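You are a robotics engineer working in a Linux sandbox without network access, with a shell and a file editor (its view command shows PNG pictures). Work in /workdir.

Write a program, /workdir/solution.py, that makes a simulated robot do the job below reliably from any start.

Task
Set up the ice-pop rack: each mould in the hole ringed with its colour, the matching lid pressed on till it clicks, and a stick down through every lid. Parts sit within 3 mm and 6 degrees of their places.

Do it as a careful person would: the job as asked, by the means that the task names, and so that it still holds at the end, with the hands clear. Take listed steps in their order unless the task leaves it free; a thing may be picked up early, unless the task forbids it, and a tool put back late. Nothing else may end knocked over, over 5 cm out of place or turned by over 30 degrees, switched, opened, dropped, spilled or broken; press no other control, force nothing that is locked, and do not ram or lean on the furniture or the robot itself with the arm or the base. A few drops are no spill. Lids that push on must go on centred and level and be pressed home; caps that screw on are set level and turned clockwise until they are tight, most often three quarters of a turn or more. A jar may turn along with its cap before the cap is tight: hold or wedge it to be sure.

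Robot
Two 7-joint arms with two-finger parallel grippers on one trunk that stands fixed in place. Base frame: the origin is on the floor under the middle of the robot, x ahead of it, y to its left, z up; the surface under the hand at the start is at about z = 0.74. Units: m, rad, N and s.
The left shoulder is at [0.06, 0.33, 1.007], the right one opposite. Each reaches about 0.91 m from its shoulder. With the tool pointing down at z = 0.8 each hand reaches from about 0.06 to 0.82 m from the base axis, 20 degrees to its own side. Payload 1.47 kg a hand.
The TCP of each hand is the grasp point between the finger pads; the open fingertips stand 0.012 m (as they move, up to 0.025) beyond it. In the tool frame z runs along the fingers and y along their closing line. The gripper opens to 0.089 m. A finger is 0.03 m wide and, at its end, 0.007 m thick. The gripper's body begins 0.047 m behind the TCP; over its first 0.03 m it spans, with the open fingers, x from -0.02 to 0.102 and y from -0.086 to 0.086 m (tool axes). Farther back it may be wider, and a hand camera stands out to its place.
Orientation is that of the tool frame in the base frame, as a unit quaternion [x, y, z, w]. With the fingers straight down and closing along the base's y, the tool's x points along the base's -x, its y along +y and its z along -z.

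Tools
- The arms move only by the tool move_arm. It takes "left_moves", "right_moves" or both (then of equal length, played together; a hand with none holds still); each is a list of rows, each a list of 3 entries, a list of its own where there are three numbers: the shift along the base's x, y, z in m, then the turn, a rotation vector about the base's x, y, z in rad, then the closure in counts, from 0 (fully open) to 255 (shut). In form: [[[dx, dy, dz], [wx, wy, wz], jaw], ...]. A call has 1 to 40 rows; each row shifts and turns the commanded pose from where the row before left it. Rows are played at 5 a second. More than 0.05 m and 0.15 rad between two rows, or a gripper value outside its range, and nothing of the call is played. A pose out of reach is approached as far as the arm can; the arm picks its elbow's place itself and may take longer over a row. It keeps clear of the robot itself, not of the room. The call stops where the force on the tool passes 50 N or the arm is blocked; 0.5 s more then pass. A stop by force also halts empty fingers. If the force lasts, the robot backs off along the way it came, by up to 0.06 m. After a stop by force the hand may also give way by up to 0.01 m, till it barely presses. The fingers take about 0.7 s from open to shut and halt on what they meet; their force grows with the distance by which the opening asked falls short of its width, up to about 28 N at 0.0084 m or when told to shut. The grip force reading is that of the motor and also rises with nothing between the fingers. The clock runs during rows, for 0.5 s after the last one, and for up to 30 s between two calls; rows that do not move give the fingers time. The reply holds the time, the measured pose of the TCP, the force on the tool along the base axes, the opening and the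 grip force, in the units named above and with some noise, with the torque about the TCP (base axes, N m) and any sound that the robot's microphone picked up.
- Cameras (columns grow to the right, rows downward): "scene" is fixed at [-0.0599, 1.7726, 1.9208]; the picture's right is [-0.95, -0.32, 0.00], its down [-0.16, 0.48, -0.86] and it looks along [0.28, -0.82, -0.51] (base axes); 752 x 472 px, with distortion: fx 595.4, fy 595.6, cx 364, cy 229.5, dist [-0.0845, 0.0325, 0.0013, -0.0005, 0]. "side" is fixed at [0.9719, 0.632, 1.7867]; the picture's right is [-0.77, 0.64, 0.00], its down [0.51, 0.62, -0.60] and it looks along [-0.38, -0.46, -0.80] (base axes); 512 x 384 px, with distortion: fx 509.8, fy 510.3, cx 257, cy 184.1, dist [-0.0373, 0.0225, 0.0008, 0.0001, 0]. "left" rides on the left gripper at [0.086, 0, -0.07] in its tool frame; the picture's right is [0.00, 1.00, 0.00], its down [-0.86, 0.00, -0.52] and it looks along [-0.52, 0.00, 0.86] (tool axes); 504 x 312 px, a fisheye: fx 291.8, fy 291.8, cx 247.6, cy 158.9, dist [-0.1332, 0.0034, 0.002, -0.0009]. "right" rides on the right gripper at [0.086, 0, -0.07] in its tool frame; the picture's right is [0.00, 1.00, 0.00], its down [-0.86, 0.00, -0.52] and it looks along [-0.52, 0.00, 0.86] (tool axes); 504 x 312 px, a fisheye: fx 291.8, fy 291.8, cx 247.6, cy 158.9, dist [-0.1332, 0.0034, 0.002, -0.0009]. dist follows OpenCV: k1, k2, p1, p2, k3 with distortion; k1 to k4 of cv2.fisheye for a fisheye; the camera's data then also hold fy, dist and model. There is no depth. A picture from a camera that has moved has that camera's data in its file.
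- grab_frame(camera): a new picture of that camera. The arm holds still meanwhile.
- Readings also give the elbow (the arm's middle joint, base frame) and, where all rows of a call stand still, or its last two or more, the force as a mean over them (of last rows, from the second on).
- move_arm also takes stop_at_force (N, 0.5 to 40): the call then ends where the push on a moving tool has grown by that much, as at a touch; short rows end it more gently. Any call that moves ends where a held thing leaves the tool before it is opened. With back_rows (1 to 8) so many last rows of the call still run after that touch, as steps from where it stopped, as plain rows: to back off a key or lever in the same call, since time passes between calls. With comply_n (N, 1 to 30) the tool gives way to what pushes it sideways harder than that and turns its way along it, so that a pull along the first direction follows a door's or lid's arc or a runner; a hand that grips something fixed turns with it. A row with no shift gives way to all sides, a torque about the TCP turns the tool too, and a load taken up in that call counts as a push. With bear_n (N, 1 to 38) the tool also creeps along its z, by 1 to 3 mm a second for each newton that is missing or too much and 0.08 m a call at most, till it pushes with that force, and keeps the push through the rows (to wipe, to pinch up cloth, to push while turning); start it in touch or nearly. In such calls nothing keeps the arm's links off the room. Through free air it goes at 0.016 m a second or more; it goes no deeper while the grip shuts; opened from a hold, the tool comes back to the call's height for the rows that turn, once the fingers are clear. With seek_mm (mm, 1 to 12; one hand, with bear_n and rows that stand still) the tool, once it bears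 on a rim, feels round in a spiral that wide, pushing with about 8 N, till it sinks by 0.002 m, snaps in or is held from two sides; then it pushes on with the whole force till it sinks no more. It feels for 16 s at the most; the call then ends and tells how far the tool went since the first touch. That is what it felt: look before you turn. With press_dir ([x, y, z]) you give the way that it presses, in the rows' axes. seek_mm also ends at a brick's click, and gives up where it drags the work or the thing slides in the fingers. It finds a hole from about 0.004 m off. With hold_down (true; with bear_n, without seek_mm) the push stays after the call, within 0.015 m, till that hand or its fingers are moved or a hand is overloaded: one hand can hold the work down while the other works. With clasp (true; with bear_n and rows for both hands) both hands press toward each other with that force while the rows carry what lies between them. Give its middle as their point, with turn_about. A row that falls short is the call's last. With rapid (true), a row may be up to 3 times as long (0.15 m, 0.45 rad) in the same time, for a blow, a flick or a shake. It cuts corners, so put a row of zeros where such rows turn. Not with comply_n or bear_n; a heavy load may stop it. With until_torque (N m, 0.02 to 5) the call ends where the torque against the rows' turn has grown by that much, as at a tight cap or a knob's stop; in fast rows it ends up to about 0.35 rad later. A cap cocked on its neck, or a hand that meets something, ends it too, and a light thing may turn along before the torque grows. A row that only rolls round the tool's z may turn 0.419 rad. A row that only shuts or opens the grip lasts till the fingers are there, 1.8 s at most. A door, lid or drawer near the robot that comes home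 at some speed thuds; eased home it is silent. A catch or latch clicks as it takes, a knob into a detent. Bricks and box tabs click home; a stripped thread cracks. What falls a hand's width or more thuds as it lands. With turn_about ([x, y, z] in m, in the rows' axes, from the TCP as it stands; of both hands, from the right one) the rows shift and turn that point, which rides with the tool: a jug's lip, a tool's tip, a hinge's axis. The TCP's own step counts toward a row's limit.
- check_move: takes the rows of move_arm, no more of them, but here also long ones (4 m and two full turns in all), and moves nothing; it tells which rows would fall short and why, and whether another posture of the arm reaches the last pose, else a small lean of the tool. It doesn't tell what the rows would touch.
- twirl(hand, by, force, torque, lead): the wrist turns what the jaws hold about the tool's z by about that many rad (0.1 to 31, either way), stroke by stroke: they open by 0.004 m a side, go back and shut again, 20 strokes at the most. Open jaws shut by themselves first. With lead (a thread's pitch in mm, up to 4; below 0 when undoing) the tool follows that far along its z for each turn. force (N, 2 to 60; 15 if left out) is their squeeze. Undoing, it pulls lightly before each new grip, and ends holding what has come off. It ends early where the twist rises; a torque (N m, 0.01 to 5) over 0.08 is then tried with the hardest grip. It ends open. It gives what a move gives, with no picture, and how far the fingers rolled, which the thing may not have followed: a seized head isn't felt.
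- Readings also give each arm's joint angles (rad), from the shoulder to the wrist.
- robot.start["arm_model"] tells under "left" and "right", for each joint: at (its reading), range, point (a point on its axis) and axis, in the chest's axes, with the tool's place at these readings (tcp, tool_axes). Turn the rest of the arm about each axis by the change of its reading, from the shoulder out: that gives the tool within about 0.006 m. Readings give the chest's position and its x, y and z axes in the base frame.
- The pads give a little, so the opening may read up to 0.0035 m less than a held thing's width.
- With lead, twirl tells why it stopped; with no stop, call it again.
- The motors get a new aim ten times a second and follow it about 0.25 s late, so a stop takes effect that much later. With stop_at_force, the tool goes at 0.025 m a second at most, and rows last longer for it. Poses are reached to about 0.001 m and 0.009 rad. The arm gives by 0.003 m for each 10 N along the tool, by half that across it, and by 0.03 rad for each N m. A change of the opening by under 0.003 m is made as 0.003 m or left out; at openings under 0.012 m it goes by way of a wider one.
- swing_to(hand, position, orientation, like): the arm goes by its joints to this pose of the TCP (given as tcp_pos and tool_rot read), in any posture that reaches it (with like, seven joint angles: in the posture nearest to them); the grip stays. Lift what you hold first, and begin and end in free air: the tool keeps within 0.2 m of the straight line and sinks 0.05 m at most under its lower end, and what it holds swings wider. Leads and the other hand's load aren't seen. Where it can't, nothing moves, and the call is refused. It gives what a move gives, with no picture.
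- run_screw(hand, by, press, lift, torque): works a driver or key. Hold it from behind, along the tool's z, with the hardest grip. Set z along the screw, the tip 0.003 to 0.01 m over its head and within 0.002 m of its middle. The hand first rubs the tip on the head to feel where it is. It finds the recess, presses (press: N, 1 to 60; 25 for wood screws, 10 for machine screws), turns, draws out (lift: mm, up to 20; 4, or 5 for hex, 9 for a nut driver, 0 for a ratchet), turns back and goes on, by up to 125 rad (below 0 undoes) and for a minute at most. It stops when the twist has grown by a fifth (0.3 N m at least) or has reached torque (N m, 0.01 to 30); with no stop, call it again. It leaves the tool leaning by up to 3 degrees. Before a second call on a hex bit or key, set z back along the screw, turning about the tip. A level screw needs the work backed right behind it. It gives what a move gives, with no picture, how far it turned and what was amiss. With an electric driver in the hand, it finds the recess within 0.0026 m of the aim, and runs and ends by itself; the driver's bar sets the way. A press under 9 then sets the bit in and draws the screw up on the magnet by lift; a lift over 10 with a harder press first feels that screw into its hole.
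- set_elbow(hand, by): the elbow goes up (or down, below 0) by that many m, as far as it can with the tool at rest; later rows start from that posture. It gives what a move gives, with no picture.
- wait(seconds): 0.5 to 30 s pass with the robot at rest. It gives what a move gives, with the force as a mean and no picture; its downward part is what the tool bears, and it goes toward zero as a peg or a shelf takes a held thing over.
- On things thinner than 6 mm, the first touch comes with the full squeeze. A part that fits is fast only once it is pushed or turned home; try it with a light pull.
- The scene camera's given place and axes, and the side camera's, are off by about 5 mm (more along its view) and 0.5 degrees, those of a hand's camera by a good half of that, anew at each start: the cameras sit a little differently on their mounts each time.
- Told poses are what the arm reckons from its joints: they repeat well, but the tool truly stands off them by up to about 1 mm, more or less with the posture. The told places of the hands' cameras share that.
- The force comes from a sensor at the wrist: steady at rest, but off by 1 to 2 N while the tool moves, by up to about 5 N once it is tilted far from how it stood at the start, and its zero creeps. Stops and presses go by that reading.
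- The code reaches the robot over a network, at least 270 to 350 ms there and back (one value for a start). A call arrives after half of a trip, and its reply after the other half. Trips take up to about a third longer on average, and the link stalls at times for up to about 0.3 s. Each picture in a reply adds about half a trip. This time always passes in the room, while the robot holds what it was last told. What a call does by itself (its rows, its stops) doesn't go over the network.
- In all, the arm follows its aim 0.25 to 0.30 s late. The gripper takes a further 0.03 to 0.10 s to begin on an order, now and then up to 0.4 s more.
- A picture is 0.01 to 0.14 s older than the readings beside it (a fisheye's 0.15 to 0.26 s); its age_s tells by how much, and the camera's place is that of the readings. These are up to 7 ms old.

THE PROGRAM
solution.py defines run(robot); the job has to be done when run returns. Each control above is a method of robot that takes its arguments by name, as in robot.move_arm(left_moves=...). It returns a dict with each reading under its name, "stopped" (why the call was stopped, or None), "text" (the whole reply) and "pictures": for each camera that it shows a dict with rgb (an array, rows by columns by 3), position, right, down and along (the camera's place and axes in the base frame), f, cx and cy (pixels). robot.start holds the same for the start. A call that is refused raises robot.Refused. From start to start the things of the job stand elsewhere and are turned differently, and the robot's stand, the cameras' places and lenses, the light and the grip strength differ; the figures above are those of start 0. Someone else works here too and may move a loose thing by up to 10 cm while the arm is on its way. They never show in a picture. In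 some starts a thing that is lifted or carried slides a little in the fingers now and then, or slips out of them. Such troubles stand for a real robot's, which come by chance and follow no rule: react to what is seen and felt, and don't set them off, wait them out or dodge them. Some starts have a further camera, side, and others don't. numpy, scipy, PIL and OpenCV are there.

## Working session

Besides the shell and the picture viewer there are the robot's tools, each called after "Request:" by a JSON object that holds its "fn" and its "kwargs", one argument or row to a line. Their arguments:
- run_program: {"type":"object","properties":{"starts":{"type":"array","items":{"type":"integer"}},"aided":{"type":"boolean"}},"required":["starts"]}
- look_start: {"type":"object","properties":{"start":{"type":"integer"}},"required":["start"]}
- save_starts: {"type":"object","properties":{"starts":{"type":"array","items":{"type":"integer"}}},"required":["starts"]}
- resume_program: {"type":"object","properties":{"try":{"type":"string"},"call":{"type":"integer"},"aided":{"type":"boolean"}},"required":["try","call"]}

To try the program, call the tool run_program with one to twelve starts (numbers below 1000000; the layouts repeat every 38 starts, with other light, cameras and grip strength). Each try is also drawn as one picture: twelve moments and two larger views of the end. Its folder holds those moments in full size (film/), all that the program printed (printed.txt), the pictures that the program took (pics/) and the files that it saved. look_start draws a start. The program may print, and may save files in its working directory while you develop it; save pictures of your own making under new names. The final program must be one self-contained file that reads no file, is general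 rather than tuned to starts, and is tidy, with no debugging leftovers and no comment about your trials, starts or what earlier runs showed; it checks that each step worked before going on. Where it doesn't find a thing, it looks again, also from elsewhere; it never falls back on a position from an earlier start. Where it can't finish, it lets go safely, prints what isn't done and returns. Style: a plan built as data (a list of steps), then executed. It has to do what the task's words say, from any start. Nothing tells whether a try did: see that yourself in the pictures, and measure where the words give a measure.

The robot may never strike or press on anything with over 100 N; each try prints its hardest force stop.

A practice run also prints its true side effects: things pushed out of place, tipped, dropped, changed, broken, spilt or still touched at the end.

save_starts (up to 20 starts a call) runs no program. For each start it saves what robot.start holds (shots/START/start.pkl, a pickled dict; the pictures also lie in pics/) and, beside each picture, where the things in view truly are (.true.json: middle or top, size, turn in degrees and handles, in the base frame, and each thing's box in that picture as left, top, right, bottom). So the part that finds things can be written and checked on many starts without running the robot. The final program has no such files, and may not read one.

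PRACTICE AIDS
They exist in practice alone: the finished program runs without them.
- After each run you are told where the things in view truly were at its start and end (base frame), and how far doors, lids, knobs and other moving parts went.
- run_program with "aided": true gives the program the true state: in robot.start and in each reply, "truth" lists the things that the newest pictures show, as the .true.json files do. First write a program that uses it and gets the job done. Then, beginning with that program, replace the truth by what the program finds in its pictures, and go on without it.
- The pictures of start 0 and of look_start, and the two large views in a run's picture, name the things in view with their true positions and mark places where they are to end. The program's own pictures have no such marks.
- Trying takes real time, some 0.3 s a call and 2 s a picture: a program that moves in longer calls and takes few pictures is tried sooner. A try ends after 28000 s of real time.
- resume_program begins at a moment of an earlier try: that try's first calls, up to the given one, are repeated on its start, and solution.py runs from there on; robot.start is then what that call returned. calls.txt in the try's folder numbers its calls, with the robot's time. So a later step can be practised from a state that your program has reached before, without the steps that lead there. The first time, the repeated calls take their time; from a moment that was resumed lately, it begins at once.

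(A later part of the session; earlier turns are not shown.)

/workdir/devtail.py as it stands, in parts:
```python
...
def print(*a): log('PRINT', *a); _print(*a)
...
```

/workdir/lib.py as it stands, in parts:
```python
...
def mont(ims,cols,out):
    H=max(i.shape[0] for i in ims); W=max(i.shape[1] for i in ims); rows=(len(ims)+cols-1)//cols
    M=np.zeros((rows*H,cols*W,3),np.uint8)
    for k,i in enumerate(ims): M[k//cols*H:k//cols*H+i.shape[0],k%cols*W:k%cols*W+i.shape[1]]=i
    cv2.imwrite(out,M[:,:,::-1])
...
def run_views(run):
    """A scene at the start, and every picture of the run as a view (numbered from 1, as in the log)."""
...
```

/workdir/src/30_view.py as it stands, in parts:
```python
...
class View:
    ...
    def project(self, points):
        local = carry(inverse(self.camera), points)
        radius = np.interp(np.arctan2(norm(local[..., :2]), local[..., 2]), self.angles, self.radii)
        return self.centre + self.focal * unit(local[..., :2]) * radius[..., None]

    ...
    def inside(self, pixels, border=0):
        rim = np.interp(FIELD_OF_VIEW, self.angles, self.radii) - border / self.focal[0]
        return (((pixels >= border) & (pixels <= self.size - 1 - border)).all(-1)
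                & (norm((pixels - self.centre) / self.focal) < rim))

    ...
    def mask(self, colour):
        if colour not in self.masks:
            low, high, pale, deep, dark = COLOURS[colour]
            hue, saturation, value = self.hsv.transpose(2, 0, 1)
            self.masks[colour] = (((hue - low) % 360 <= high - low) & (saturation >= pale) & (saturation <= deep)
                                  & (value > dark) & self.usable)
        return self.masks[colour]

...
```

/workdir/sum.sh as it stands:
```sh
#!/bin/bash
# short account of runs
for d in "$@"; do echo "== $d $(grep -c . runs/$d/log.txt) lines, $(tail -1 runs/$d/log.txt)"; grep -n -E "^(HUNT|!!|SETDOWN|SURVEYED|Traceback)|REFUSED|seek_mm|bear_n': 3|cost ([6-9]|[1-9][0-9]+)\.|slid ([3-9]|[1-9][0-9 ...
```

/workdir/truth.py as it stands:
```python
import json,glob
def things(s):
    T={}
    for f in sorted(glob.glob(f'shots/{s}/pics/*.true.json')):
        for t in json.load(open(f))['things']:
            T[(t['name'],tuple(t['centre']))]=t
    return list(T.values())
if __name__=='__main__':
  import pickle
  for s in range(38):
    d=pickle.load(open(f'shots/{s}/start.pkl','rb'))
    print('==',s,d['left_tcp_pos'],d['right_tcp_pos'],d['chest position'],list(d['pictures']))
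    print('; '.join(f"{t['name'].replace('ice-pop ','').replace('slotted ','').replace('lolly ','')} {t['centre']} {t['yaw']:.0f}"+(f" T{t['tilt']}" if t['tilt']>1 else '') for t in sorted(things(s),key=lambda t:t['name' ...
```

```bash
cd /workdir && sed -n 570,612p runs/013_start2/log.txt | cut -c1-230; echo ...; grep -n "refine wood stick" runs/013_start1/log.txt runs/013_start2/log.txt | cut -c1-200 | grep -v " 9[0-9][0-9]\.. *\] yaw" | head -60
```

```text
    track wood stand True e 0.85 moved [ 0.1 -1.   1.9] 
  #358 t875.1 move l n6 {'stop_at_force': 4.0} p[671.  203.9 867.9] F[-0.2, 0.0, 0.1] w19.6 q7 -78 el1.22   
  #359 t877.0 move l n3  p[670.9 203.4 868. ] F[-0.2, 0.0, 2.2] w2.0 q7 -78 el1.22   
  #360 t878.9 move l n5  p[670.9 203.6 914.2] F[0.2, 0.3, 0.1] w2.0 q7 -77 el1.23   
PUT wood stick
  #361 t883.3 move l n18  p[ 458.6 -158.7 1002.2] F[-0.2, 0.2, 0.2] w2.0 q7 -49 el1.22   
  #362 t885.0 move l n4  p[ 458.  -158.3  964.2] F[-0.4, 0.0, 0.1] w2.0 q7 -49 el1.22   
WATCH
  #363 t890.5 move r n21  p[ 597.  -294.5 1050.8] F[0.0, 0.2, 0.2] w88.4 q7 31 el1.20   
  #364 look left pic88
    track grey rack True e 0.76 moved [-1.4  0.2 -0.2] | err [-1.2  0.9  0. ] yaw 0.3 truetilt 0
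  #365 look right pic89
    refine wood stick 0.57 (e 0.70) [ 457.7 -158.9  904.1] yaw -103.3 lean 0.8 moved [-0.2 -0.5  0.2] | err [-1.3 -0.9  1.1] yaw -0.3 truetilt 1
    refine wood stick 0.59 (e 0.72) [ 457.8 -158.9  904.4] yaw -103.3 lean 1.0 moved [ 0.1 -0.   0.3] | err [-1.2 -0.9  1.4] yaw -0.3 truetilt 1
    load wood stick slid 1.0 [ 457.4 -158.9  903.9] yaw -103.2 lean 0.3 | err [-1.6 -0.9  0.9] yaw -0.2 truetilt 1
  #366 t893.1 move l n3  p[ 456.4 -158.3  956.3] F[-0.1, -0.2, 0.3] w2.0 q7 -48 el1.22   
  #367 t894.5 move l n3  p[ 456.4 -158.4  955.1] F[-0.1, -0.2, 0.3] w2.0 q7 -48 el1.22   
  #368 t899.8 move l n22 {'stop_at_force': 2.5} p[ 456.2 -158.2  871.3] F[-0.1, -0.6, 0.3] w2.0 q7 -47 el1.21   
  #369 t901.5 move l n3  p[ 456.2 -158.1  871.3] F[-0.3, 0.1, 0.1] w20.0 q7 -47 el1.21   
  #370 t903.3 move l n5  p[ 455.8 -157.9  946.1] F[0.0, 0.0, 0.1] w20.0 q7 -47 el1.22   
  #371 look left pic90
    track grey rack True e 0.78 moved [ 0.1 -0.2  0.6] | err [-1.2  0.7  0.6] yaw 0.3 truetilt 0
  #372 look right pic91
    refine wood stick 0.11 (e 0.70) [ 456.7 -157.6  808.4] yaw -98.9 lean 1.2 moved [ 0.2  1.1 -2.2] | err [-1.3  0.4 -1.6] yaw 5.1 truetilt 2
!! SETBACK the wood stick does not sit at its place
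PRINT green stick: the wood stick does not sit at its place; looking again
  #373 t906.1 move l n3  p[ 455.9 -158.   946.7] F[0.0, -0.1, 0.2] w29.9 q7 -47 el1.22   
SURVEY
  #374 t909.6 move r n13  p[ 380.  -520.2 1050.1] F[0.2, 0.0, 0.5] w88.4 q7 54 el1.27   
  #375 t910.9 set_ r n0 {'by': 0.03870630858311341} p[ 379.9 -520.1 1049.7] F[0.2, 0.0, 0.6] w88.4 q7 47 el1.29   
  #376 t915.2 move l n15  p[ 580.3  169.7 1049.7] F[-0.2, -0.2, 0.3] w88.9 q7 -126 el1.28   
  #377 look left pic92
  #378 t920.3 move l n19  p[ 559.7  150.5 1049.3] F[-0.4, -0.4, 0.3] w88.9 q7 -35 el1.29   
  #379 look left pic93
  #380 t925.5 move l n19  p[ 580.2  150.6 1050.4] F[0.3, -0.2, 0.3] w88.9 q7 53 el1.28   
  #381 look left pic94
  #382 t930.2 move l n17  p[ 540.1  169.  1050.2] F[0.1, 0.1, 0.2] w88.9 q7 133 el1.29   
  #383 look left pic95
  #384 t934.5 move l n15  p[ 380.   520.5 1050.1] F[0.0, 0.0, 0.0] w88.9 q7 103 el1.29   
  #385 t938.4 move r n15  p[ 540.4 -170.1 1049.7] F[0.2, 0.2, 0.5] w88.4 q7 131 el1.29   
  #386 look right pic96
  #387 t943.2 move r n17  p[ 579.8 -149.7 1050.1] F[-0.1, 0.3, 0.6] w88.4 q7 49 el1.28   
  #388 look right pic97
...
runs/013_start1/log.txt:452:    refine wood stick 0.21 (e 0.75) [435.5  48.2 810.2] yaw -87.8 lean 1.8 moved [0.7 0.  0.1] | err [ 0.5 -0.8  0.2] yaw 3.2 truetilt 1
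runs/013_start1/log.txt:485:    refine wood stick 0.42 (e 0.77) [431.1 -31.3 810.9] yaw 89.7 lean 0.7 moved [ 1.  -0.   0.4] | err [-0.9  0.7  0.9] yaw 0.7 truetilt 0
runs/013_start1/log.txt:516:    refine wood stick 0.17 (e 0.67) [ 428.1 -110.   808.9] yaw 85.5 lean 1.1 moved [ 0.6  1.1 -0.8] | err [ 0.1  1.  -1.1] yaw -0.5 truetilt 1
runs/013_start1/log.txt:547:    refine wood stick 0.60 (e 0.77) [514.  45. 810.] yaw -88.6 lean 1.8 moved [-0.7 -0.1 -0.1] | err [ 0. -1.  0.] yaw 3.4 truetilt 1
runs/013_start1/log.txt:578:    refine wood stick 0.68 (e 0.76) [510.4 -35.1 810.7] yaw 89.2 lean 0.5 moved [-1.3 -0.2  0.4] | err [ 0.4 -0.1  0.7] yaw 0.2 truetilt 0
runs/013_start1/log.txt:608:    refine wood stick 0.28 (e 0.80) [ 506.8 -114.8  810. ] yaw 86.5 lean 2.4 moved [-0.3  0.3 -0.1] | err [-1.2 -0.8  0. ] yaw -0.5 truetilt 1
runs/013_start1/log.txt:637:    refine wood stick 0.43 (e 0.73) [431.4 -32.1 810.5] yaw 89.5 lean 1.2 moved [0.2 0.1 0.5] | err [-0.6 -0.1  0.5] yaw 0.5 truetilt 1
runs/013_start1/log.txt:638:    refine wood stick 0.24 (e 0.83) [ 427.7 -111.3  808.9] yaw 83.7 lean 1.1 moved [-0.4  0.9 -1.5] | err [-0.3 -0.3 -1.1] yaw -2.3 truetilt 1
runs/013_start1/log.txt:639:    refine wood stick 0.32 (e 0.79) [ 507.8 -114.1  808.9] yaw 84.9 lean 1.1 moved [-0.2  1.2 -1.6] | err [-0.2 -0.1 -1.1] yaw -2.1 truetilt 1
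runs/013_start1/log.txt:640:    refine wood stick 0.25 (e 0.83) [435.2  48.7 810.2] yaw -89.2 lean 1.3 moved [0.8 1.  0.6] | err [ 0.2 -0.3  0.2] yaw 1.8 truetilt 1
runs/013_start1/log.txt:641:    refine wood stick 0.36 (e 0.81) [513.7  45.2 810.2] yaw -89.7 lean 1.5 moved [-0.6  0.7  0.5] | err [-0.3 -0.8  0.2] yaw 2.3 truetilt 1
runs/013_start1/log.txt:642:    refine wood stick 0.58 (e 0.73) [510.7 -35.8 809.7] yaw 88.5 lean 0.5 moved [-0.4 -0.4 -0.4] | err [ 0.7 -0.8 -0.3] yaw -0.5 truetilt 0
runs/013_start2/log.txt:593:    refine wood stick 0.11 (e 0.70) [ 456.7 -157.6  808.4] yaw -98.9 lean 1.2 moved [ 0.2  1.1 -2.2] | err [-1.3  0.4 -1.6] yaw 5.1 truetilt 2
runs/013_start2/log.txt:626:    refine wood stick 0.08 (e 0.72) [ 457.8 -158.1  810.2] yaw 78.6 lean 1.8 moved [-0.   1.4 -0.8] | err [-0.2 -0.1  0.2] yaw 2.6 truetilt 2
runs/013_start2/log.txt:627:    refine wood stick 0.06 (e 0.57) [476.1 -83.9 810.5] yaw -101.6 lean 2.0 moved [-3.2 -1.5 -0.3] | err [18.1 74.1  0.5] yaw 2.4 truetilt 2
runs/013_start2/log.txt:628:    refine wood stick 0.01 (e 0.52) [500.9  -2.1 811.6] yaw -107.7 lean 5.0 moved [0.2 3.3 0.9] | err [ 42.9 155.9   1.6] yaw -3.7 truetilt 2
runs/013_start2/log.txt:629:    refine wood stick 0.00 (e 0.39) [ 379.1 -136.7  808.9] yaw -109.7 lean 2.9 moved [-1.7  1.3 -2.1] | err [-78.9  21.3  -1.1] yaw -5.7 truetilt 2
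runs/013_start2/log.txt:630:    refine wood stick 0.05 (e 0.60) [401.8 -60.9 810.3] yaw 70.8 lean 2.7 moved [-0.4  0.1 -0.5] | err [-56.2  97.1   0.3] yaw -5.2 truetilt 2
runs/013_start2/log.txt:631:    refine wood stick 0.00 (e 0.59) [422.8  15.6 808.1] yaw -105.7 lean 1.2 moved [-0.9 -0.5 -2.6] | err [-35.2 173.6  -1.9] yaw -1.7 truetilt 2
runs/013_start2/log.txt:714:    refine wood stick 0.54 (e 0.70) [ 458.2 -157.4  898.8] yaw -104.9 lean 1.8 moved [ 0.4  1.4 -6.3] | err [ -0.8   0.6 -26.2] yaw -0.9 truetilt 1
runs/013_start2/log.txt:715:    refine wood stick 0.52 (e 0.66) [ 456.7 -156.5  897.6] yaw -105.0 lean 2.0 moved [-1.5  0.8 -1.1] | err [ -2.3   1.5 -27.4] yaw -1.0 truetilt 1
runs/013_start2/log.txt:737:    refine wood stick 0.47 (e 0.57) [ 457.4 -158.8  894.8] yaw -105.3 lean 2.1 moved [ 0.3  1.2 -8.9] | err [ -3.6   3.2 -23.2] yaw -1.3 truetilt 1
runs/013_start2/log.txt:738:    refine wood stick 0.52 (e 0.65) [ 456.5 -158.1  890.7] yaw -105.5 lean 2.2 moved [-0.9  0.8 -4.1] | err [ -4.5   3.9 -27.3] yaw -1.5 truetilt 1
runs/013_start2/log.txt:789:    refine wood stick 0.09 (e 0.64) [ 456.4 -156.2  809.1] yaw 77.3 lean 2.6 moved [-1.2  3.2 -1.8] | err [-1.6  4.8  0.1] yaw 0.3 truetilt 8
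runs/013_start2/log.txt:790:    refine wood stick 0.06 (e 0.61) [475.6 -81.4 811. ] yaw -100.0 lean 2.2 moved [-3.7  1.   0. ] | err [17.6 79.6  2. ] yaw 3.0 truetilt 8
runs/013_start2/log.txt:791:    refine wood stick 0.01 (e 0.51) [496.8  -5.7 809.5] yaw -104.0 lean 1.7 moved [-4.1 -0.3 -1.3] | err [ 38.8 155.3   0.5] yaw -1.0 truetilt 8
runs/013_start2/log.txt:792:    refine wood stick 0.00 (e 0.51) [ 376.2 -138.2  811.2] yaw -102.4 lean 1.8 moved [-4.4 -0.4  0.2] | err [-81.8  22.8   2.2] yaw 0.6 truetilt 8
runs/013_start2/log.txt:793:    refine wood stick 0.03 (e 0.49) [402.7 -59.6 809.4] yaw 69.0 lean 0.5 moved [ 0.4  1.1 -1.5] | err [-55.3 101.4   0.4] yaw -8.0 truetilt 8
runs/013_start2/log.txt:794:    refine wood stick 0.00 (e 0.55) [423.9  17.6 808. ] yaw -107.4 lean 1.4 moved [ 0.   1.3 -2.8] | err [-34.1 178.6  -1. ] yaw -4.4 truetilt 8
```

```bash
cd /workdir && cat > t14.py <<'EOF'
from lib import *
sc,first,views=run_views('013_start2')
ims=[]
for k in (90,91,92,94,96,98):
    v=views[k]
    p=v.project(np.array([0.457,-0.159,0.84]))
    x,y=int(np.clip(p[0],60,444)),int(np.clip(p[1],50,262))
    b=(x-60,y-50,x+60,y+50)
    im=cv2.resize(v.rgb,None,fx=3,fy=3,interpolation=cv2.INTER_CUBIC)[b[1]*3:b[3]*3,b[0]*3:b[2]*3]
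    m=cv2.resize(v.mask('wood').astype(np.uint8)*255,None,fx=3,fy=3,interpolation=cv2.INTER_NEAREST)[b[1]*3:b[3]*3,b[0]*3:b[2]*3]
    ims+= [im,np.dstack([m]*3)]
    for z in (0.845,0.855,0.862):
        q=v.project(np.array([0.458,-0.158,z])); print(k,z,v.hsv[int(round(q[1])),int(round(q[0]))] if v.inside(q) else None)
mont(ims,4,'v/a.png')
EOF
python t14.py
```

```text
90 0.845 [92.5   0.55  0.36]
90 0.855 [84.2   0.5   0.42]
90 0.862 [77.26  0.42  0.49]
91 0.845 [75.45  0.21  0.46]
91 0.855 [39.4   0.09  0.51]
91 0.862 [37.36  0.05  0.56]
92 0.845 None
92 0.855 None
92 0.862 None
94 0.845 [174.67   0.07   0.11]
94 0.855 [192.61   0.1    0.11]
94 0.862 [213.2    0.06   0.1 ]
96 0.845 [73.28  0.56  0.14]
96 0.855 [88.73  0.71  0.13]
96 0.862 [113.95   0.42   0.46]
98 0.845 [57.64  0.51  0.33]
98 0.855 [59.72  0.46  0.39]
98 0.862 [51.2   0.41  0.48]
```

View /workdir/v/a.png

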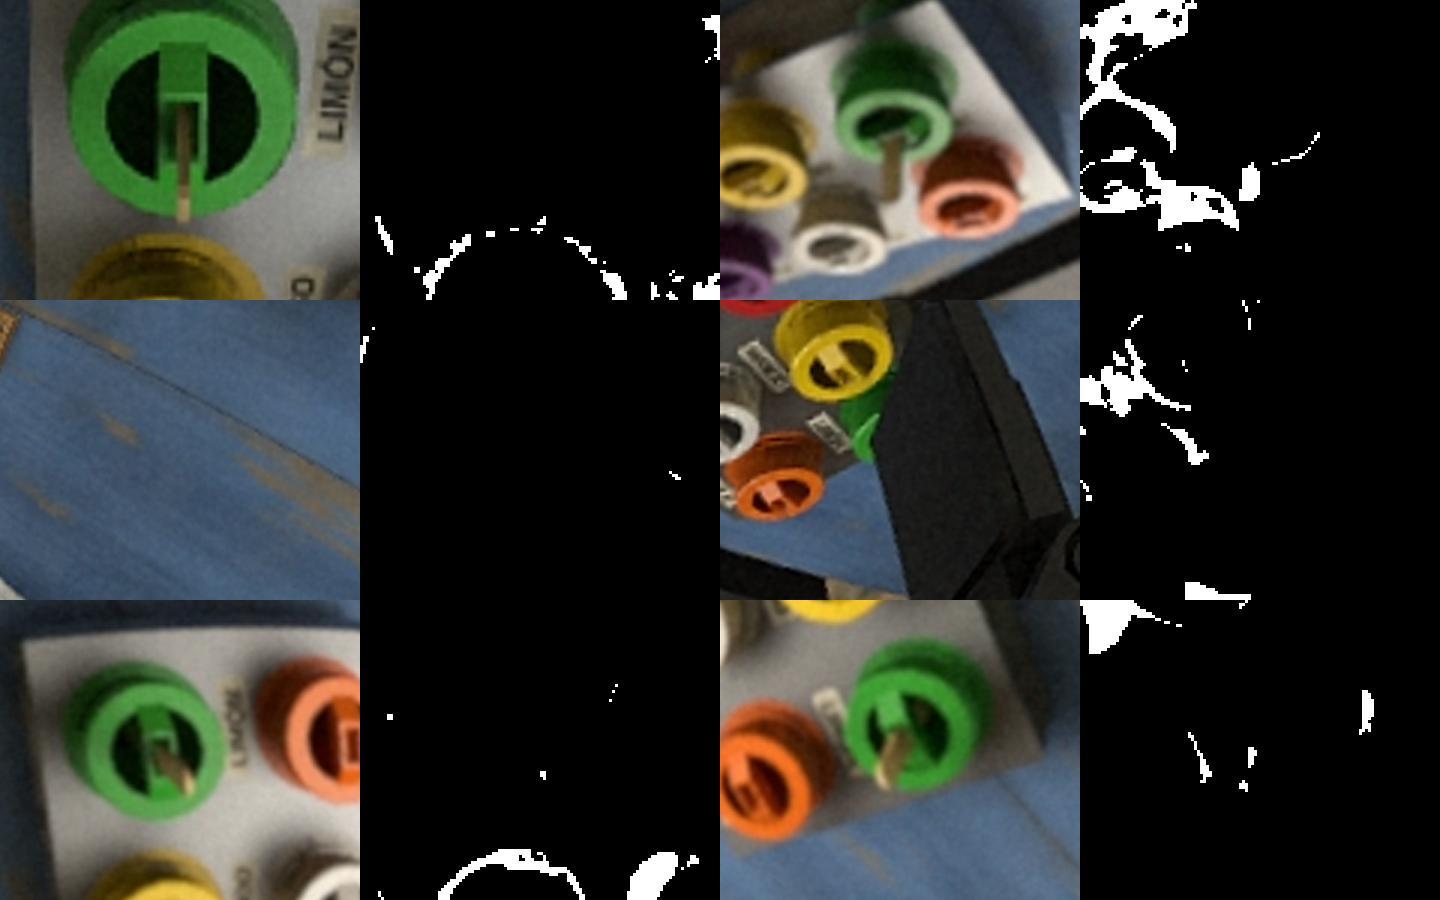

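```bash
cd /workdir && ./sum.sh 013_start2; sed -n 262,330p runs/013_start2/log.txt | grep -v "^  #" | cut -c1-200
```

```text
== 013_start2 931 lines, cpu 307.462114696
50:SURVEYED missing [] seated 0 cpu 59
118:!! SETBACK the red mould is not where it was
155:HUNT red mould
163:SURVEYED missing [] seated 2 cpu 79
260:!! SETBACK the purple mould slipped out of the fingers
295:HUNT orange lid
302:HUNT purple mould
309:SURVEYED missing [] seated 5 cpu 128
322:SETDOWN purple mould
355:    load purple mould slid 4.7 [424.5  15.7 846. ] yaw -15.8 lean 1.8 | err [-1.5 -0.3 -1. ] yaw -39.8 truetilt 2
386:  #228 t615.3 move r n8 {'bear_n': 10, 'seek_mm': 4} p[ 459.8 -158.5  840.1] F[-7.4, -0.1, 10.0] w53.7 q7 -17 el1.29   ['the right tool went since
420:  #252 t665.4 move r n8 {'bear_n': 10, 'seek_mm': 4} p[478.7 -84.  842.5] F[0.0, 0.8, 1.4] w53.7 q7 -9 el1.28 STOP stopped in row 8 (right hand): 
449:    load red lid slid 7.4 [501.5  -5.8 854.3] yaw -105.7 lean 1.2 | err [0.5 0.2 0.3] yaw 0.3 truetilt 0
455:  #277 t725.3 move r n8 {'bear_n': 10, 'seek_mm': 4} p[498.8  -6.7 835.9] F[6.3, 4.4, 6.6] w53.7 q7 -10 el1.25   ['the right tool went since the f
594:!! SETBACK the wood stick does not sit at its place
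632:HUNT wood stick
659:HUNT wood stick
682:SURVEYED missing ['wood stick'] seated 12 cpu 201
708:    load wood stick slid 5.7 [ 455.5 -163.1  902.6] yaw -105.1 lean 3.4 | err [  0.5  -1.1 -15.4] yaw -1.1 truetilt 3
716:    load wood stick slid 8.6 [ 456.7 -156.5  897.6] yaw -105.0 lean 2.0 | err [ -2.3   1.5 -27.4] yaw -1.0 truetilt 1
727:    load wood stick slid 12.8 [ 455.8 -159.5  916.4] yaw -105.4 lean 2.5 | err [ -4.2   1.5 -14.6] yaw -1.4 truetilt 1
739:    load wood stick slid 13.8 [ 456.5 -158.1  890.7] yaw -105.5 lean 2.2 | err [ -4.5   3.9 -27.3] yaw -1.5 truetilt 1
746:!! SETBACK the wood stick does not go into its place
748:SETDOWN wood stick
795:HUNT wood stick
SURVEY
    track grey rack True e 0.82 moved [-0.2 -0.3  0.6] | err [-0.  -0.1  0.5] yaw 0.4 truetilt 0
    track wood stand True e 0.88 moved [0.3 0.1 0.3] 
    track wood stand True e 0.82 moved [ 0.3 -0.1  0.1] 
    refine green lid 0.86 (e 0.88) [ 706.  -162.3  749. ] yaw 81.3 lean 0.5 moved [0.1 0.1 0.2] | err [0.  0.7 0. ] yaw -0.7 truetilt 0
    refine yellow lid 0.74 (e 0.79) [ 404.5 -481.6  750.3] yaw -107.2 lean 0.2 moved [-0.2 -0.6 -0.1] | err [0.5 1.4 1.3] yaw 0.8 truetilt 0
    refine red lid 0.80 (e 0.87) [353.  181.1 749.8] yaw -149.6 lean 0.2 moved [0.4 0.  0. ] | err [0.  0.1 0.8] yaw 0.4 truetilt 0
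    refine orange lid 0.47 (e 0.74) [681.9 -71.9 749.2] yaw -63.2 lean 0.4 moved [ 4.1 -6.4  0. ] 
    refine white lid 0.82 (e 0.85) [559.9 129.9 749.9] yaw 90.7 lean 0.2 moved [0.4 0.2 0. ] 
    refine purple lid 0.81 (e 0.92) [367.5 374.8 750. ] yaw -168.4 lean 0.3 moved [ 0.2  0.4 -0. ] 
    refine green mould 0.60 (e 0.62) [ 460.6 -160.2  785.4] yaw -150.2 lean 1.4 moved [ 2.9 -0.6 -2.4] | err [ 2.6 -0.2 -1.6] yaw -68.2 truetilt 0
    refine yellow mould 0.61 (e 0.63) [482.9 -84.7 786.2] yaw -30.6 lean 3.0 moved [ 3.6 -2.1 -1.4] | err [ 2.9 -1.7 -0.8] yaw 44.4 truetilt 0
    refine red mould 0.63 (e 0.64) [503.8  -6.2 786.2] yaw -105.6 lean 2.9 moved [ 2.9 -0.7 -1.2] | err [ 1.8 -1.2 -0.8] yaw -11.6 truetilt 0
    refine orange mould 0.67 (e 0.70) [ 383.4 -138.8  786.2] yaw 149.6 lean 3.7 moved [ 2.7 -0.7 -1.5] | err [ 2.4 -0.8 -0.8] yaw -57.4 truetilt 0
    refine white mould 0.50 (e 0.73) [403.4 -61.7 786. ] yaw -90.4 lean 2.4 moved [ 1.2 -0.6 -1.5] | err [ 1.4 -0.7 -1. ] yaw 19.6 truetilt 0
HUNT orange lid
    search orange lid 0.48 [681.9 -72.  749.4] yaw -63.4 lean 0.2 
    search orange lid 0.49 [681.9 -72.4 749.4] yaw -63.6 lean 0.4 
HUNT purple mould
    search purple mould 0.69 [654.2 -24.  765.6] yaw 11.8 lean 96.0 | err [ 0.2 -0.  -1.4] yaw 72.8 truetilt 96
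    search purple mould 0.69 [654.2 -24.1 765.8] yaw -157.4 lean 95.9 | err [ 0.2 -0.1 -1.2] yaw 83.6 truetilt 96
SURVEYED missing [] seated 5 cpu 128
PICK purple mould [654.2 -24.1 765.8] yaw -157.4 lean 95.9 by left lean -6>+10 w 0.0466 cost 1.7 to table @80
    refine purple mould 0.80 (e 0.84) [652.6 -24.2 766. ] yaw -157.4 lean 96.0 moved [-1.6 -0.1  0.2] | err [-1.4 -0.2 -1. ] yaw 83.6 truetilt 96
    refine purple mould 0.71 (e 0.77) [652.7 -24.4 766.3] yaw -157.2 lean 96.0 moved [ 0.1 -0.2  0.4] | err [-1.3 -0.4 -0.7] yaw 83.8 truetilt 96
SETDOWN purple mould
    refine purple mould 0.74 (e 0.82) [480.4 319.9 796. ] yaw -56.9 lean 79.3 moved [ 1.  -0.2  0.7] | err [-0.6 -1.1  1. ] yaw -78.9 truetilt 80
    refine purple mould 0.74 (e 0.82) [480.4 319.9 796. ] yaw -56.9 lean 79.2 moved [-0.  0. -0.] | err [-0.6 -1.1  1. ] yaw -78.9 truetilt 80
    load purple mould slid 1.0 [480.1 319.9 795.9] yaw -57.9 lean 80.1 | err [-0.9 -1.1  0.9] yaw -79.9 truetilt 80
```

```bash
cd /workdir && sed -n 740,762p runs/013_start2/log.txt | cut -c1-220; sed -n 795,931p runs/013_start2/log.txt | grep -v "^  #" | cut -c1-200; grep -n "stand" runs/013_start2/log.txt | head -5 | cut -c1-200
```

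```text
  #468 t1178.5 move r n3  p[ 461.7 -161.6  973. ] F[-0.1, 0.1, 0.5] w2.0 q7 -47 el1.30   
  #469 t1180.0 move r n3  p[ 461.6 -162.6  964.4] F[0.1, 0.2, 0.6] w2.0 q7 -47 el1.30   
  #470 t1181.5 move r n3  p[ 461.7 -161.8  964.6] F[0.1, 0.1, 0.5] w2.0 q7 -48 el1.30   
  #471 t1182.9 move r n3  p[ 462.5 -162.2  964.5] F[0.1, 0.2, 0.5] w2.0 q7 -47 el1.30   
  #472 t1185.8 move r n23 {'stop_at_force': 2.5} p[ 462.2 -162.7  931.7] F[0.2, -0.1, 0.6] w2.0 q7 -49 el1.30 STOP stopped in row 10 (right hand): the force on the tool changed by as much as was asked; the commanded pose
  #473 t1187.5 move r n4  p[ 461.8 -161.5  973.8] F[0.0, 0.0, 0.5] w2.0 q7 -47 el1.30   
!! SETBACK the wood stick does not go into its place
PRINT green stick: the wood stick does not go into its place; looking again
SETDOWN wood stick
  #474 t1195.7 move l n28  p[ 379.2  520.5 1049.6] F[-0.5, 0.1, 0.0] w88.9 q7 -67 el1.27   
  #475 t1197.3 set_ l n0 {'by': 0.037642147395705365} p[ 379.3  520.1 1049.2] F[0.2, 0.0, 0.0] w88.9 q7 -78 el1.29   
  #476 t1200.3 move r n11  p[ 676.7 -263.9 1010.5] F[0.1, 0.0, 0.5] w2.0 q7 -100 el1.22   
  #477 t1202.2 move r n5  p[ 675.8 -264.   922.6] F[-0.2, 0.1, 0.5] w2.0 q7 -103 el1.21   
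  #478 look right pic126
    load wood stick slid 1.0 [ 671.9 -262.3  853.9] yaw -89.5 lean 0.4 | err [ -4.1   1.7 -26.1] yaw -1.5 truetilt 2
  #479 t1205.5 move r n10 {'stop_at_force': 3.0} p[ 676.  -264.2  884.2] F[0.1, 0.0, 1.2] w2.0 q7 -104 el1.20 STOP stopped in row 10 (right hand): the force on the tool changed by as much as was asked; the commanded pose
  #480 t1206.9 move r n7 {'stop_at_force': 2.5} p[ 676.1 -264.2  884.2] F[0.1, 0.0, 0.8] w2.0 q7 -104 el1.20 STOP stopped in row 3 (right hand): the force on the tool changed by as much as was asked; the commanded pose n
  #481 t1208.5 move r n3  p[ 676.1 -264.2  884.2] F[0.0, 0.1, 0.6] w20.0 q7 -104 el1.20   
  #482 t1210.4 move r n5  p[ 676.7 -264.3  959.5] F[0.0, 0.1, 0.3] w20.0 q7 -102 el1.21   
  #483 t1212.1 move r n3  p[ 676.6 -264.2  959.3] F[-0.1, 0.0, 0.4] w29.9 q7 -102 el1.21   
SURVEY
  #484 t1215.9 move r n13  p[ 579.  -169.6 1050. ] F[0.1, 0.0, 0.4] w88.4 q7 -137 el1.27   
  #485 look right pic127
HUNT wood stick
    search wood stick 0.19 [858.2 110.1 794.9] yaw 70.2 lean 50.2 | err [ 186.2 -128.9  -12.1] yaw -19.8 truetilt 1
    search wood stick 0.00 nowhere 
    search wood stick 0.35 [651.  228.1 749.8] yaw 122.7 lean 101.1 | err [-21.  -10.9 -57.2] yaw 32.7 truetilt 1
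    search wood stick 0.00 nowhere 
    search wood stick 0.00 nowhere 
HUNT wood stick
    search wood stick 0.00 nowhere 
HUNT wood stick
    search wood stick 0.21 [ 215.1 -627.5  741.2] yaw 174.9 lean 89.6 | err [-242.9 -466.5  -67.8] yaw -82.1 truetilt 8
    search wood stick 0.17 [ 161.7 -712.5  740.8] yaw -52.0 lean 90.2 | err [-296.3 -551.5  -68.2] yaw 51.0 truetilt 8
    search wood stick 0.17 [351.8 752.  741.1] yaw 64.7 lean 89.5 | err [-320.2  479.   -65.9] yaw -25.3 truetilt 1
    search wood stick 0.18 [413.4 777.5 740.5] yaw 103.5 lean 90.0 | err [-258.6  504.5  -66.5] yaw 13.5 truetilt 1
    search wood stick 0.03 [235.4 670.1 882.3] yaw 87.0 lean 149.1 | err [-436.6  397.1   75.3] yaw -3.0 truetilt 1
    search wood stick 0.22 [330.  687.3 933. ] yaw 59.7 lean 88.3 | err [-342.   414.3  126. ] yaw -30.3 truetilt 1
HUNT wood stick
    search wood stick 0.00 nowhere 
SURVEYED missing ['wood stick', 'wood stick'] seated 12 cpu 306
PICK wood stick [ 671.3 -297.2  807. ] yaw -90.1 lean 0.3 by right lean +9>+9 w 0.002 cost 0.7 to green
    track wood stand True e 0.81 moved [ 0.7 -0.5  0.5] 
    track wood stand True e 0.79 moved [ 0.1 -0.  -0.2] 
PUT wood stick
WATCH
    track grey rack True e 0.82 moved [-0.5  0.5 -1.7] | err [-0.5  0.6 -0.8] yaw 0.6 truetilt 0
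    refine wood stick 0.58 (e 0.74) [ 457.8 -161.7  902.9] yaw 75.1 lean 0.2 moved [ 0.2 -1.8 -2.1] | err [ 0.8 -0.7 -2.1] yaw 0.1 truetilt 0
    refine wood stick 0.59 (e 0.76) [ 457.8 -161.8  902.8] yaw 75.2 lean 0.2 moved [ 0.1 -0.1 -0.1] | err [ 0.8 -0.8 -2.2] yaw 0.2 truetilt 0
    load wood stick slid 3.1 [ 457.8 -161.8  902.8] yaw 75.2 lean 0.2 | err [ 0.8 -0.8 -2.2] yaw 0.2 truetilt 0
    track grey rack True e 0.81 moved [ 0.7 -0.1  0.3] | err [ 0.1  0.5 -0.5] yaw 0.4 truetilt 0
    refine wood stick 0.59 (e 0.74) [ 458.1 -159.   903.2] yaw 75.3 lean 0.8 moved [-0.1 -0.5  0.4] | err [ 1.1 -1.  -1.8] yaw 0.3 truetilt 1
    refine wood stick 0.59 (e 0.74) [ 458.1 -159.   903.4] yaw 75.3 lean 0.7 moved [-0.   0.   0.2] | err [ 1.1 -1.  -1.6] yaw 0.3 truetilt 1
    load wood stick slid 1.2 [ 457.3 -158.2  902.9] yaw 75.1 lean 0.5 | err [ 0.3 -0.2 -2.1] yaw 0.1 truetilt 1
    track grey rack True e 0.76 moved [ 0.3  0.4 -1. ] | err [ 0.4  0.9 -1.5] yaw 0.2 truetilt 0
    refine wood stick 0.66 (e 0.78) [ 458.2 -161.7  904. ] yaw 75.0 lean 5.1 moved [-0.1 -3.5 -0. ] | err [ 1.2  0.3 -2. ] yaw -0.0 truetilt 5
    refine wood stick 0.66 (e 0.78) [ 458.  -161.7  903.8] yaw 75.1 lean 5.2 moved [-0.2  0.1 -0.1] | err [ 1.   0.3 -2.2] yaw 0.1 truetilt 5
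    load wood stick slid 8.9 [ 458.  -161.7  903.8] yaw 75.1 lean 5.2 | err [ 1.   0.3 -2.2] yaw 0.1 truetilt 5
    track grey rack True e 0.78 moved [-0.8 -0.4  1.8] | err [-0.4  0.5  0.3] yaw 0.4 truetilt 0
    refine wood stick 0.63 (e 0.78) [ 455.4 -162.5  906. ] yaw 74.6 lean 5.0 moved [-2.  -4.1  2.4] | err [-0.6  0.5  0. ] yaw -0.4 truetilt 5
    refine wood stick 0.63 (e 0.78) [ 455.5 -162.6  905.8] yaw 74.8 lean 5.1 moved [ 0.1 -0.  -0.2] | err [-0.5  0.4 -0.2] yaw -0.2 truetilt 5
    load wood stick slid 10.2 [ 455.5 -162.6  905.8] yaw 74.8 lean 5.1 | err [-0.5  0.4 -0.2] yaw -0.2 truetilt 5
!! SETBACK the wood stick does not go into its place
Traceback (most recent call last):
  File "solution.py", line 1743, in run
    try: _run(PROXY)
         ~~~~^^^^^^^
  File "solution.py", line 1656, in run
    getattr(job, name)(*arguments)
    ~~~~~~~~~~~~~~~~~~^^^^^^^^^^^^
  File "solution.py", line 1621, in fit
    self.put(route)
    ~~~~~~~~^^^^^^^
  File "solution.py", line 1709, in outer
    try: r = inner(*a, **k)
             ~~~~~^^^^^^^^^
  File "solution.py", line 1553, in put
    raise Setback(f"the {part} does not go into its place")
          ~~~~~~~^^^^^^^^^^^^^^^^^^^^^^^^^^^^^^^^^^^^^^^^^^
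  File "solution.py", line 1736, in _setback
    if SETBACKS[0] > MAX_SETBACKS: raise RuntimeError('dev: too many setbacks')
                                   ^^^^^^^^^^^^^^^^^^^^^^^^^^^^^^^^^^^^^^^^^^^^
RuntimeError: dev: too many setbacks

21:    search wood stand 0.64 [670.3 238.2 763.5] yaw -89.8 lean 0.5 
22:    search wood stand 0.57 [ 672.1 -298.   760.8] yaw -89.9 lean 0.3 
36:    track wood stand True e 0.88 moved [ 0.4  0.4 -1.1] 
37:    track wood stand True e 0.87 moved [-0.2  0.3  0.6] 
142:    track wood stand True e 0.89 moved [ 0.3 -0.5  0.1] 
```

```bash
cd /workdir && sed -n 690,741p runs/013_start2/log.txt | cut -c1-200; cat > t14.py <<'EOF'
from lib import *
sc,first,views=run_views('013_start2')
ims=[]
for k in range(127,135):
    v=views[k]
    p=v.project(np.array([0.675,-0.181,0.75]))
    if not v.inside(p): continue
    print(k,[ (t['name'],t['centre'],t['tilt'],t['yaw']) for t in v.truth if 'stick' in t['name']])
    x,y=int(np.clip(p[0],90,414)),int(np.clip(p[1],75,237))
    b=(x-90,y-75,x+90,y+75)
    im=cv2.resize(v.rgb,None,fx=2,fy=2,interpolation=cv2.INTER_CUBIC)[b[1]*2:b[3]*2,b[0]*2:b[2]*2]
    m=cv2.resize(v.mask('wood').astype(np.uint8)*255,None,fx=2,fy=2,interpolation=cv2.INTER_NEAREST)[b[1]*2:b[3]*2,b[0]*2:b[2]*2]
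    ims+= [im,np.dstack([m]*3)]
mont(ims,4,'v/a.png')
EOF
python t14.py | cut -c1-300
```

```text
    track wood stand True e 0.76 moved [0.1 0.7 0.9] 
  #437 t1126.5 move r n6 {'stop_at_force': 4.0} p[ 672.1 -263.2  867.1] F[0.1, -0.1, 0.5] w20.5 q7 -98 el1.21   
  #438 t1128.1 move r n3  p[ 672.1 -263.3  867.2] F[0.2, -0.1, 0.5] w2.0 q7 -98 el1.21   
  #439 t1130.0 move r n5  p[ 671.8 -263.   913.6] F[0.2, 0.2, 0.4] w2.0 q7 -97 el1.22   
PUT wood stick
  #440 t1133.4 move r n13  p[ 458.1 -159.4 1003.2] F[-0.1, -0.1, 0.3] w2.0 q7 -46 el1.30   
  #441 t1135.1 move r n4  p[ 459.3 -158.5  973.4] F[-0.4, 0.8, 14.2] w2.0 q7 -47 el1.30   
  #442 t1136.6 move r n3  p[ 458.1 -160.4  962.7] F[-0.1, 0.3, 11.8] w2.0 q7 -47 el1.30   
  #443 t1138.0 move r n3  p[ 457.1 -160.8  962.9] F[0.1, 0.2, 7.6] w2.0 q7 -47 el1.30   
WATCH
  #444 t1146.9 move l n40  p[ 296.6   29.5 1053.4] F[-0.3, 0.0, -0.1] w88.9 q7 -95 el1.27   
  #445 t1149.8 move l n10  p[ 280.7  -60.5 1054. ] F[-0.1, 0.1, 0.1] w88.9 q7 -124 el1.30   
  #446 t1151.2 move l n3  p[ 280.   -59.4 1054.1] F[0.2, 0.3, 0.0] w88.9 q7 -124 el1.30   
  #447 look right pic118
    track grey rack True e 0.30 moved [0. 0. 0.] | err [-0.  -0.1  0.8] yaw 0.4 truetilt 0
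  #448 look left pic119
    refine wood stick 0.46 (e 0.65) [ 456.  -163.2  906.2] yaw -104.8 lean 3.7 moved [-1.2 -2.6  3.4] | err [  1.   -1.2 -11.8] yaw -0.8 truetilt 3
    refine wood stick 0.41 (e 0.62) [ 455.5 -163.1  902.6] yaw -105.1 lean 3.4 moved [-0.4  0.1 -3.7] | err [  0.5  -1.1 -15.4] yaw -1.1 truetilt 3
    load wood stick slid 5.7 [ 455.5 -163.1  902.6] yaw -105.1 lean 3.4 | err [  0.5  -1.1 -15.4] yaw -1.1 truetilt 3
  #449 t1153.8 move r n3  p[ 457.8 -161.5  961.1] F[0.1, -0.1, 0.7] w2.0 q7 -50 el1.30   
  #450 t1155.2 move r n3  p[ 459.5 -160.2  965.4] F[-0.1, 0.1, 0.2] w2.0 q7 -50 el1.30   
  #451 look right pic120
    track grey rack True e 0.85 moved [ 0.4 -0.1 -0.4] | err [ 0.4 -0.2  0.5] yaw 0.2 truetilt 0
  #452 look left pic121
    refine wood stick 0.54 (e 0.70) [ 458.2 -157.4  898.8] yaw -104.9 lean 1.8 moved [ 0.4  1.4 -6.3] | err [ -0.8   0.6 -26.2] yaw -0.9 truetilt 1
    refine wood stick 0.52 (e 0.66) [ 456.7 -156.5  897.6] yaw -105.0 lean 2.0 moved [-1.5  0.8 -1.1] | err [ -2.3   1.5 -27.4] yaw -1.0 truetilt 1
    load wood stick slid 8.6 [ 456.7 -156.5  897.6] yaw -105.0 lean 2.0 | err [ -2.3   1.5 -27.4] yaw -1.0 truetilt 1
  #453 t1157.8 move r n3  p[ 460.6 -160.7  972.2] F[0.0, 0.0, 0.6] w2.0 q7 -48 el1.30   
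  #454 t1159.2 move r n3  p[ 460.  -161.4  963.4] F[-0.1, 0.2, 0.6] w2.0 q7 -48 el1.30   
  #455 t1160.7 move r n3  p[ 460.  -161.2  963.5] F[-0.2, 0.1, 0.6] w2.0 q7 -48 el1.30   
  #456 t1163.6 move r n23 {'stop_at_force': 2.5} p[ 460.7 -161.   931.9] F[-0.1, -0.2, 1.2] w2.0 q7 -49 el1.30 STOP stopped in row 10 (right hand): the force on the tool changed by as much as was aske
  #457 t1165.3 move r n4  p[ 459.9 -161.2  972. ] F[-0.1, 0.0, 0.6] w2.0 q7 -48 el1.30   
  #458 look right pic122
    track grey rack True e 0.80 moved [-0.6  0.2 -0.5] | err [-0.2  0.  -0. ] yaw 0.2 truetilt 0
  #459 look left pic123
    refine wood stick 0.36 (e 0.58) [ 456.5 -160.3  912.6] yaw -105.1 lean 2.5 moved [-0.7 -0.4  8.5] | err [ -3.5   0.7 -18.4] yaw -1.1 truetilt 1
    refine wood stick 0.44 (e 0.68) [ 455.8 -159.5  916.4] yaw -105.4 lean 2.5 moved [-0.7  0.7  3.8] | err [ -4.2   1.5 -14.6] yaw -1.4 truetilt 1
    load wood stick slid 12.8 [ 455.8 -159.5  916.4] yaw -105.4 lean 2.5 | err [ -4.2   1.5 -14.6] yaw -1.4 truetilt 1
  #460 t1167.8 move r n3  p[ 461.3 -163.7  960.2] F[0.0, -0.1, 0.7] w2.0 q7 -50 el1.30   
  #461 t1169.2 move r n3  p[ 460.4 -164.   949.7] F[-0.2, -0.2, 0.5] w2.0 q7 -50 el1.30   
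  #462 t1170.7 move r n3  p[ 461.6 -163.8  949.7] F[-0.1, 0.0, 0.5] w2.0 q7 -50 el1.30   
  #463 t1172.2 move r n3  p[ 460.4 -163.1  949.9] F[-0.1, 0.2, 0.3] w2.0 q7 -50 el1.30   
  #464 t1174.3 move r n22 {'stop_at_force': 2.5} p[ 460.7 -163.2  931.9] F[0.1, 0.2, 0.6] w2.0 q7 -51 el1.30 STOP stopped in row 7 (right hand): the force on the tool changed by as much as was asked; 
  #465 t1176.0 move r n4  p[ 460.9 -163.7  959.2] F[0.1, 0.0, 0.4] w2.0 q7 -49 el1.30   
  #466 look right pic124
    track grey rack True e 0.85 moved [0.5 0.1 0.2] | err [0.3 0.1 0.2] yaw 0.3 truetilt 0
  #467 look left pic125
    refine wood stick 0.47 (e 0.57) [ 457.4 -158.8  894.8] yaw -105.3 lean 2.1 moved [ 0.3  1.2 -8.9] | err [ -3.6   3.2 -23.2] yaw -1.3 truetilt 1
    refine wood stick 0.52 (e 0.65) [ 456.5 -158.1  890.7] yaw -105.5 lean 2.2 moved [-0.9  0.8 -4.1] | err [ -4.5   3.9 -27.3] yaw -1.5 truetilt 1
    load wood stick slid 13.8 [ 456.5 -158.1  890.7] yaw -105.5 lean 2.2 | err [ -4.5   3.9 -27.3] yaw -1.5 truetilt 1
  #468 t1178.5 move r n3  p[ 461.7 -161.6  973. ] F[-0.1, 0.1, 0.5] w2.0 q7 -47 el1.30   
  #469 t1180.0 move r n3  p[ 461.6 -162.6  964.4] F[0.1, 0.2, 0.6] w2.0 q7 -47 el1.30   
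127 [('lolly stick', [0.672, 0.273, 0.807], 1, -90.0), ('lolly stick', [0.672, 0.239, 0.807], 1, -90.0), ('lolly stick', [0.458, -0.161, 0.809], 8, -103.0), ('lolly stick', [0.675, -0.181, 0.75], 96, 94.0), ('lolly stick', [0.672, -0.297, 0.807], 1, -90.0), ('lolly stick', [0.672, -0.331, 0.807], 1,
128 [('lolly stick', [0.672, 0.273, 0.807], 1, -90.0), ('lolly stick', [0.672, 0.239, 0.807], 1, -90.0), ('lolly stick', [0.458, -0.161, 0.809], 8, -103.0), ('lolly stick', [0.675, -0.181, 0.75], 96, 94.0), ('lolly stick', [0.672, -0.297, 0.807], 1, -90.0), ('lolly stick', [0.672, -0.331, 0.807], 1,
129 [('lolly stick', [0.672, 0.273, 0.807], 1, -90.0), ('lolly stick', [0.672, 0.239, 0.807], 1, -90.0), ('lolly stick', [0.458, -0.161, 0.809], 8, -103.0), ('lolly stick', [0.675, -0.181, 0.75], 96, 94.0), ('lolly stick', [0.672, -0.297, 0.807], 1, -90.0), ('lolly stick', [0.672, -0.331, 0.807], 1,
130 [('lolly stick', [0.672, 0.273, 0.807], 1, -90.0), ('lolly stick', [0.672, 0.239, 0.807], 1, -90.0), ('lolly stick', [0.458, -0.161, 0.809], 8, -103.0), ('lolly stick', [0.675, -0.181, 0.75], 96, 94.0), ('lolly stick', [0.672, -0.297, 0.807], 1, -90.0), ('lolly stick', [0.672, -0.331, 0.807], 1,
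131 [('lolly stick', [0.672, 0.273, 0.807], 1, -90.0), ('lolly stick', [0.672, 0.239, 0.807], 1, -90.0), ('lolly stick', [0.458, -0.161, 0.809], 8, -103.0), ('lolly stick', [0.675, -0.181, 0.75], 96, 94.0), ('lolly stick', [0.672, -0.297, 0.807], 1, -90.0), ('lolly stick', [0.672, -0.331, 0.807], 1,
133 [('lolly stick', [0.672, 0.273, 0.807], 1, -90.0), ('lolly stick', [0.672, 0.239, 0.807], 1, -90.0), ('lolly stick', [0.458, -0.161, 0.809], 8, -103.0), ('lolly stick', [0.675, -0.181, 0.75], 96, 94.0), ('lolly stick', [0.672, -0.297, 0.807], 1, -90.0), ('lolly stick', [0.672, -0.331, 0.807], 1,
134 [('lolly stick', [0.672, 0.273, 0.807], 1, -90.0), ('lolly stick', [0.672, 0.239, 0.807], 1, -90.0), ('lolly stick', [0.458, -0.161, 0.809], 8, -103.0), ('lolly stick', [0.675, -0.181, 0.75], 96, 94.0), ('lolly stick', [0.672, -0.297, 0.807], 1, -90.0), ('lolly stick', [0.672, -0.331, 0.807], 1,
```

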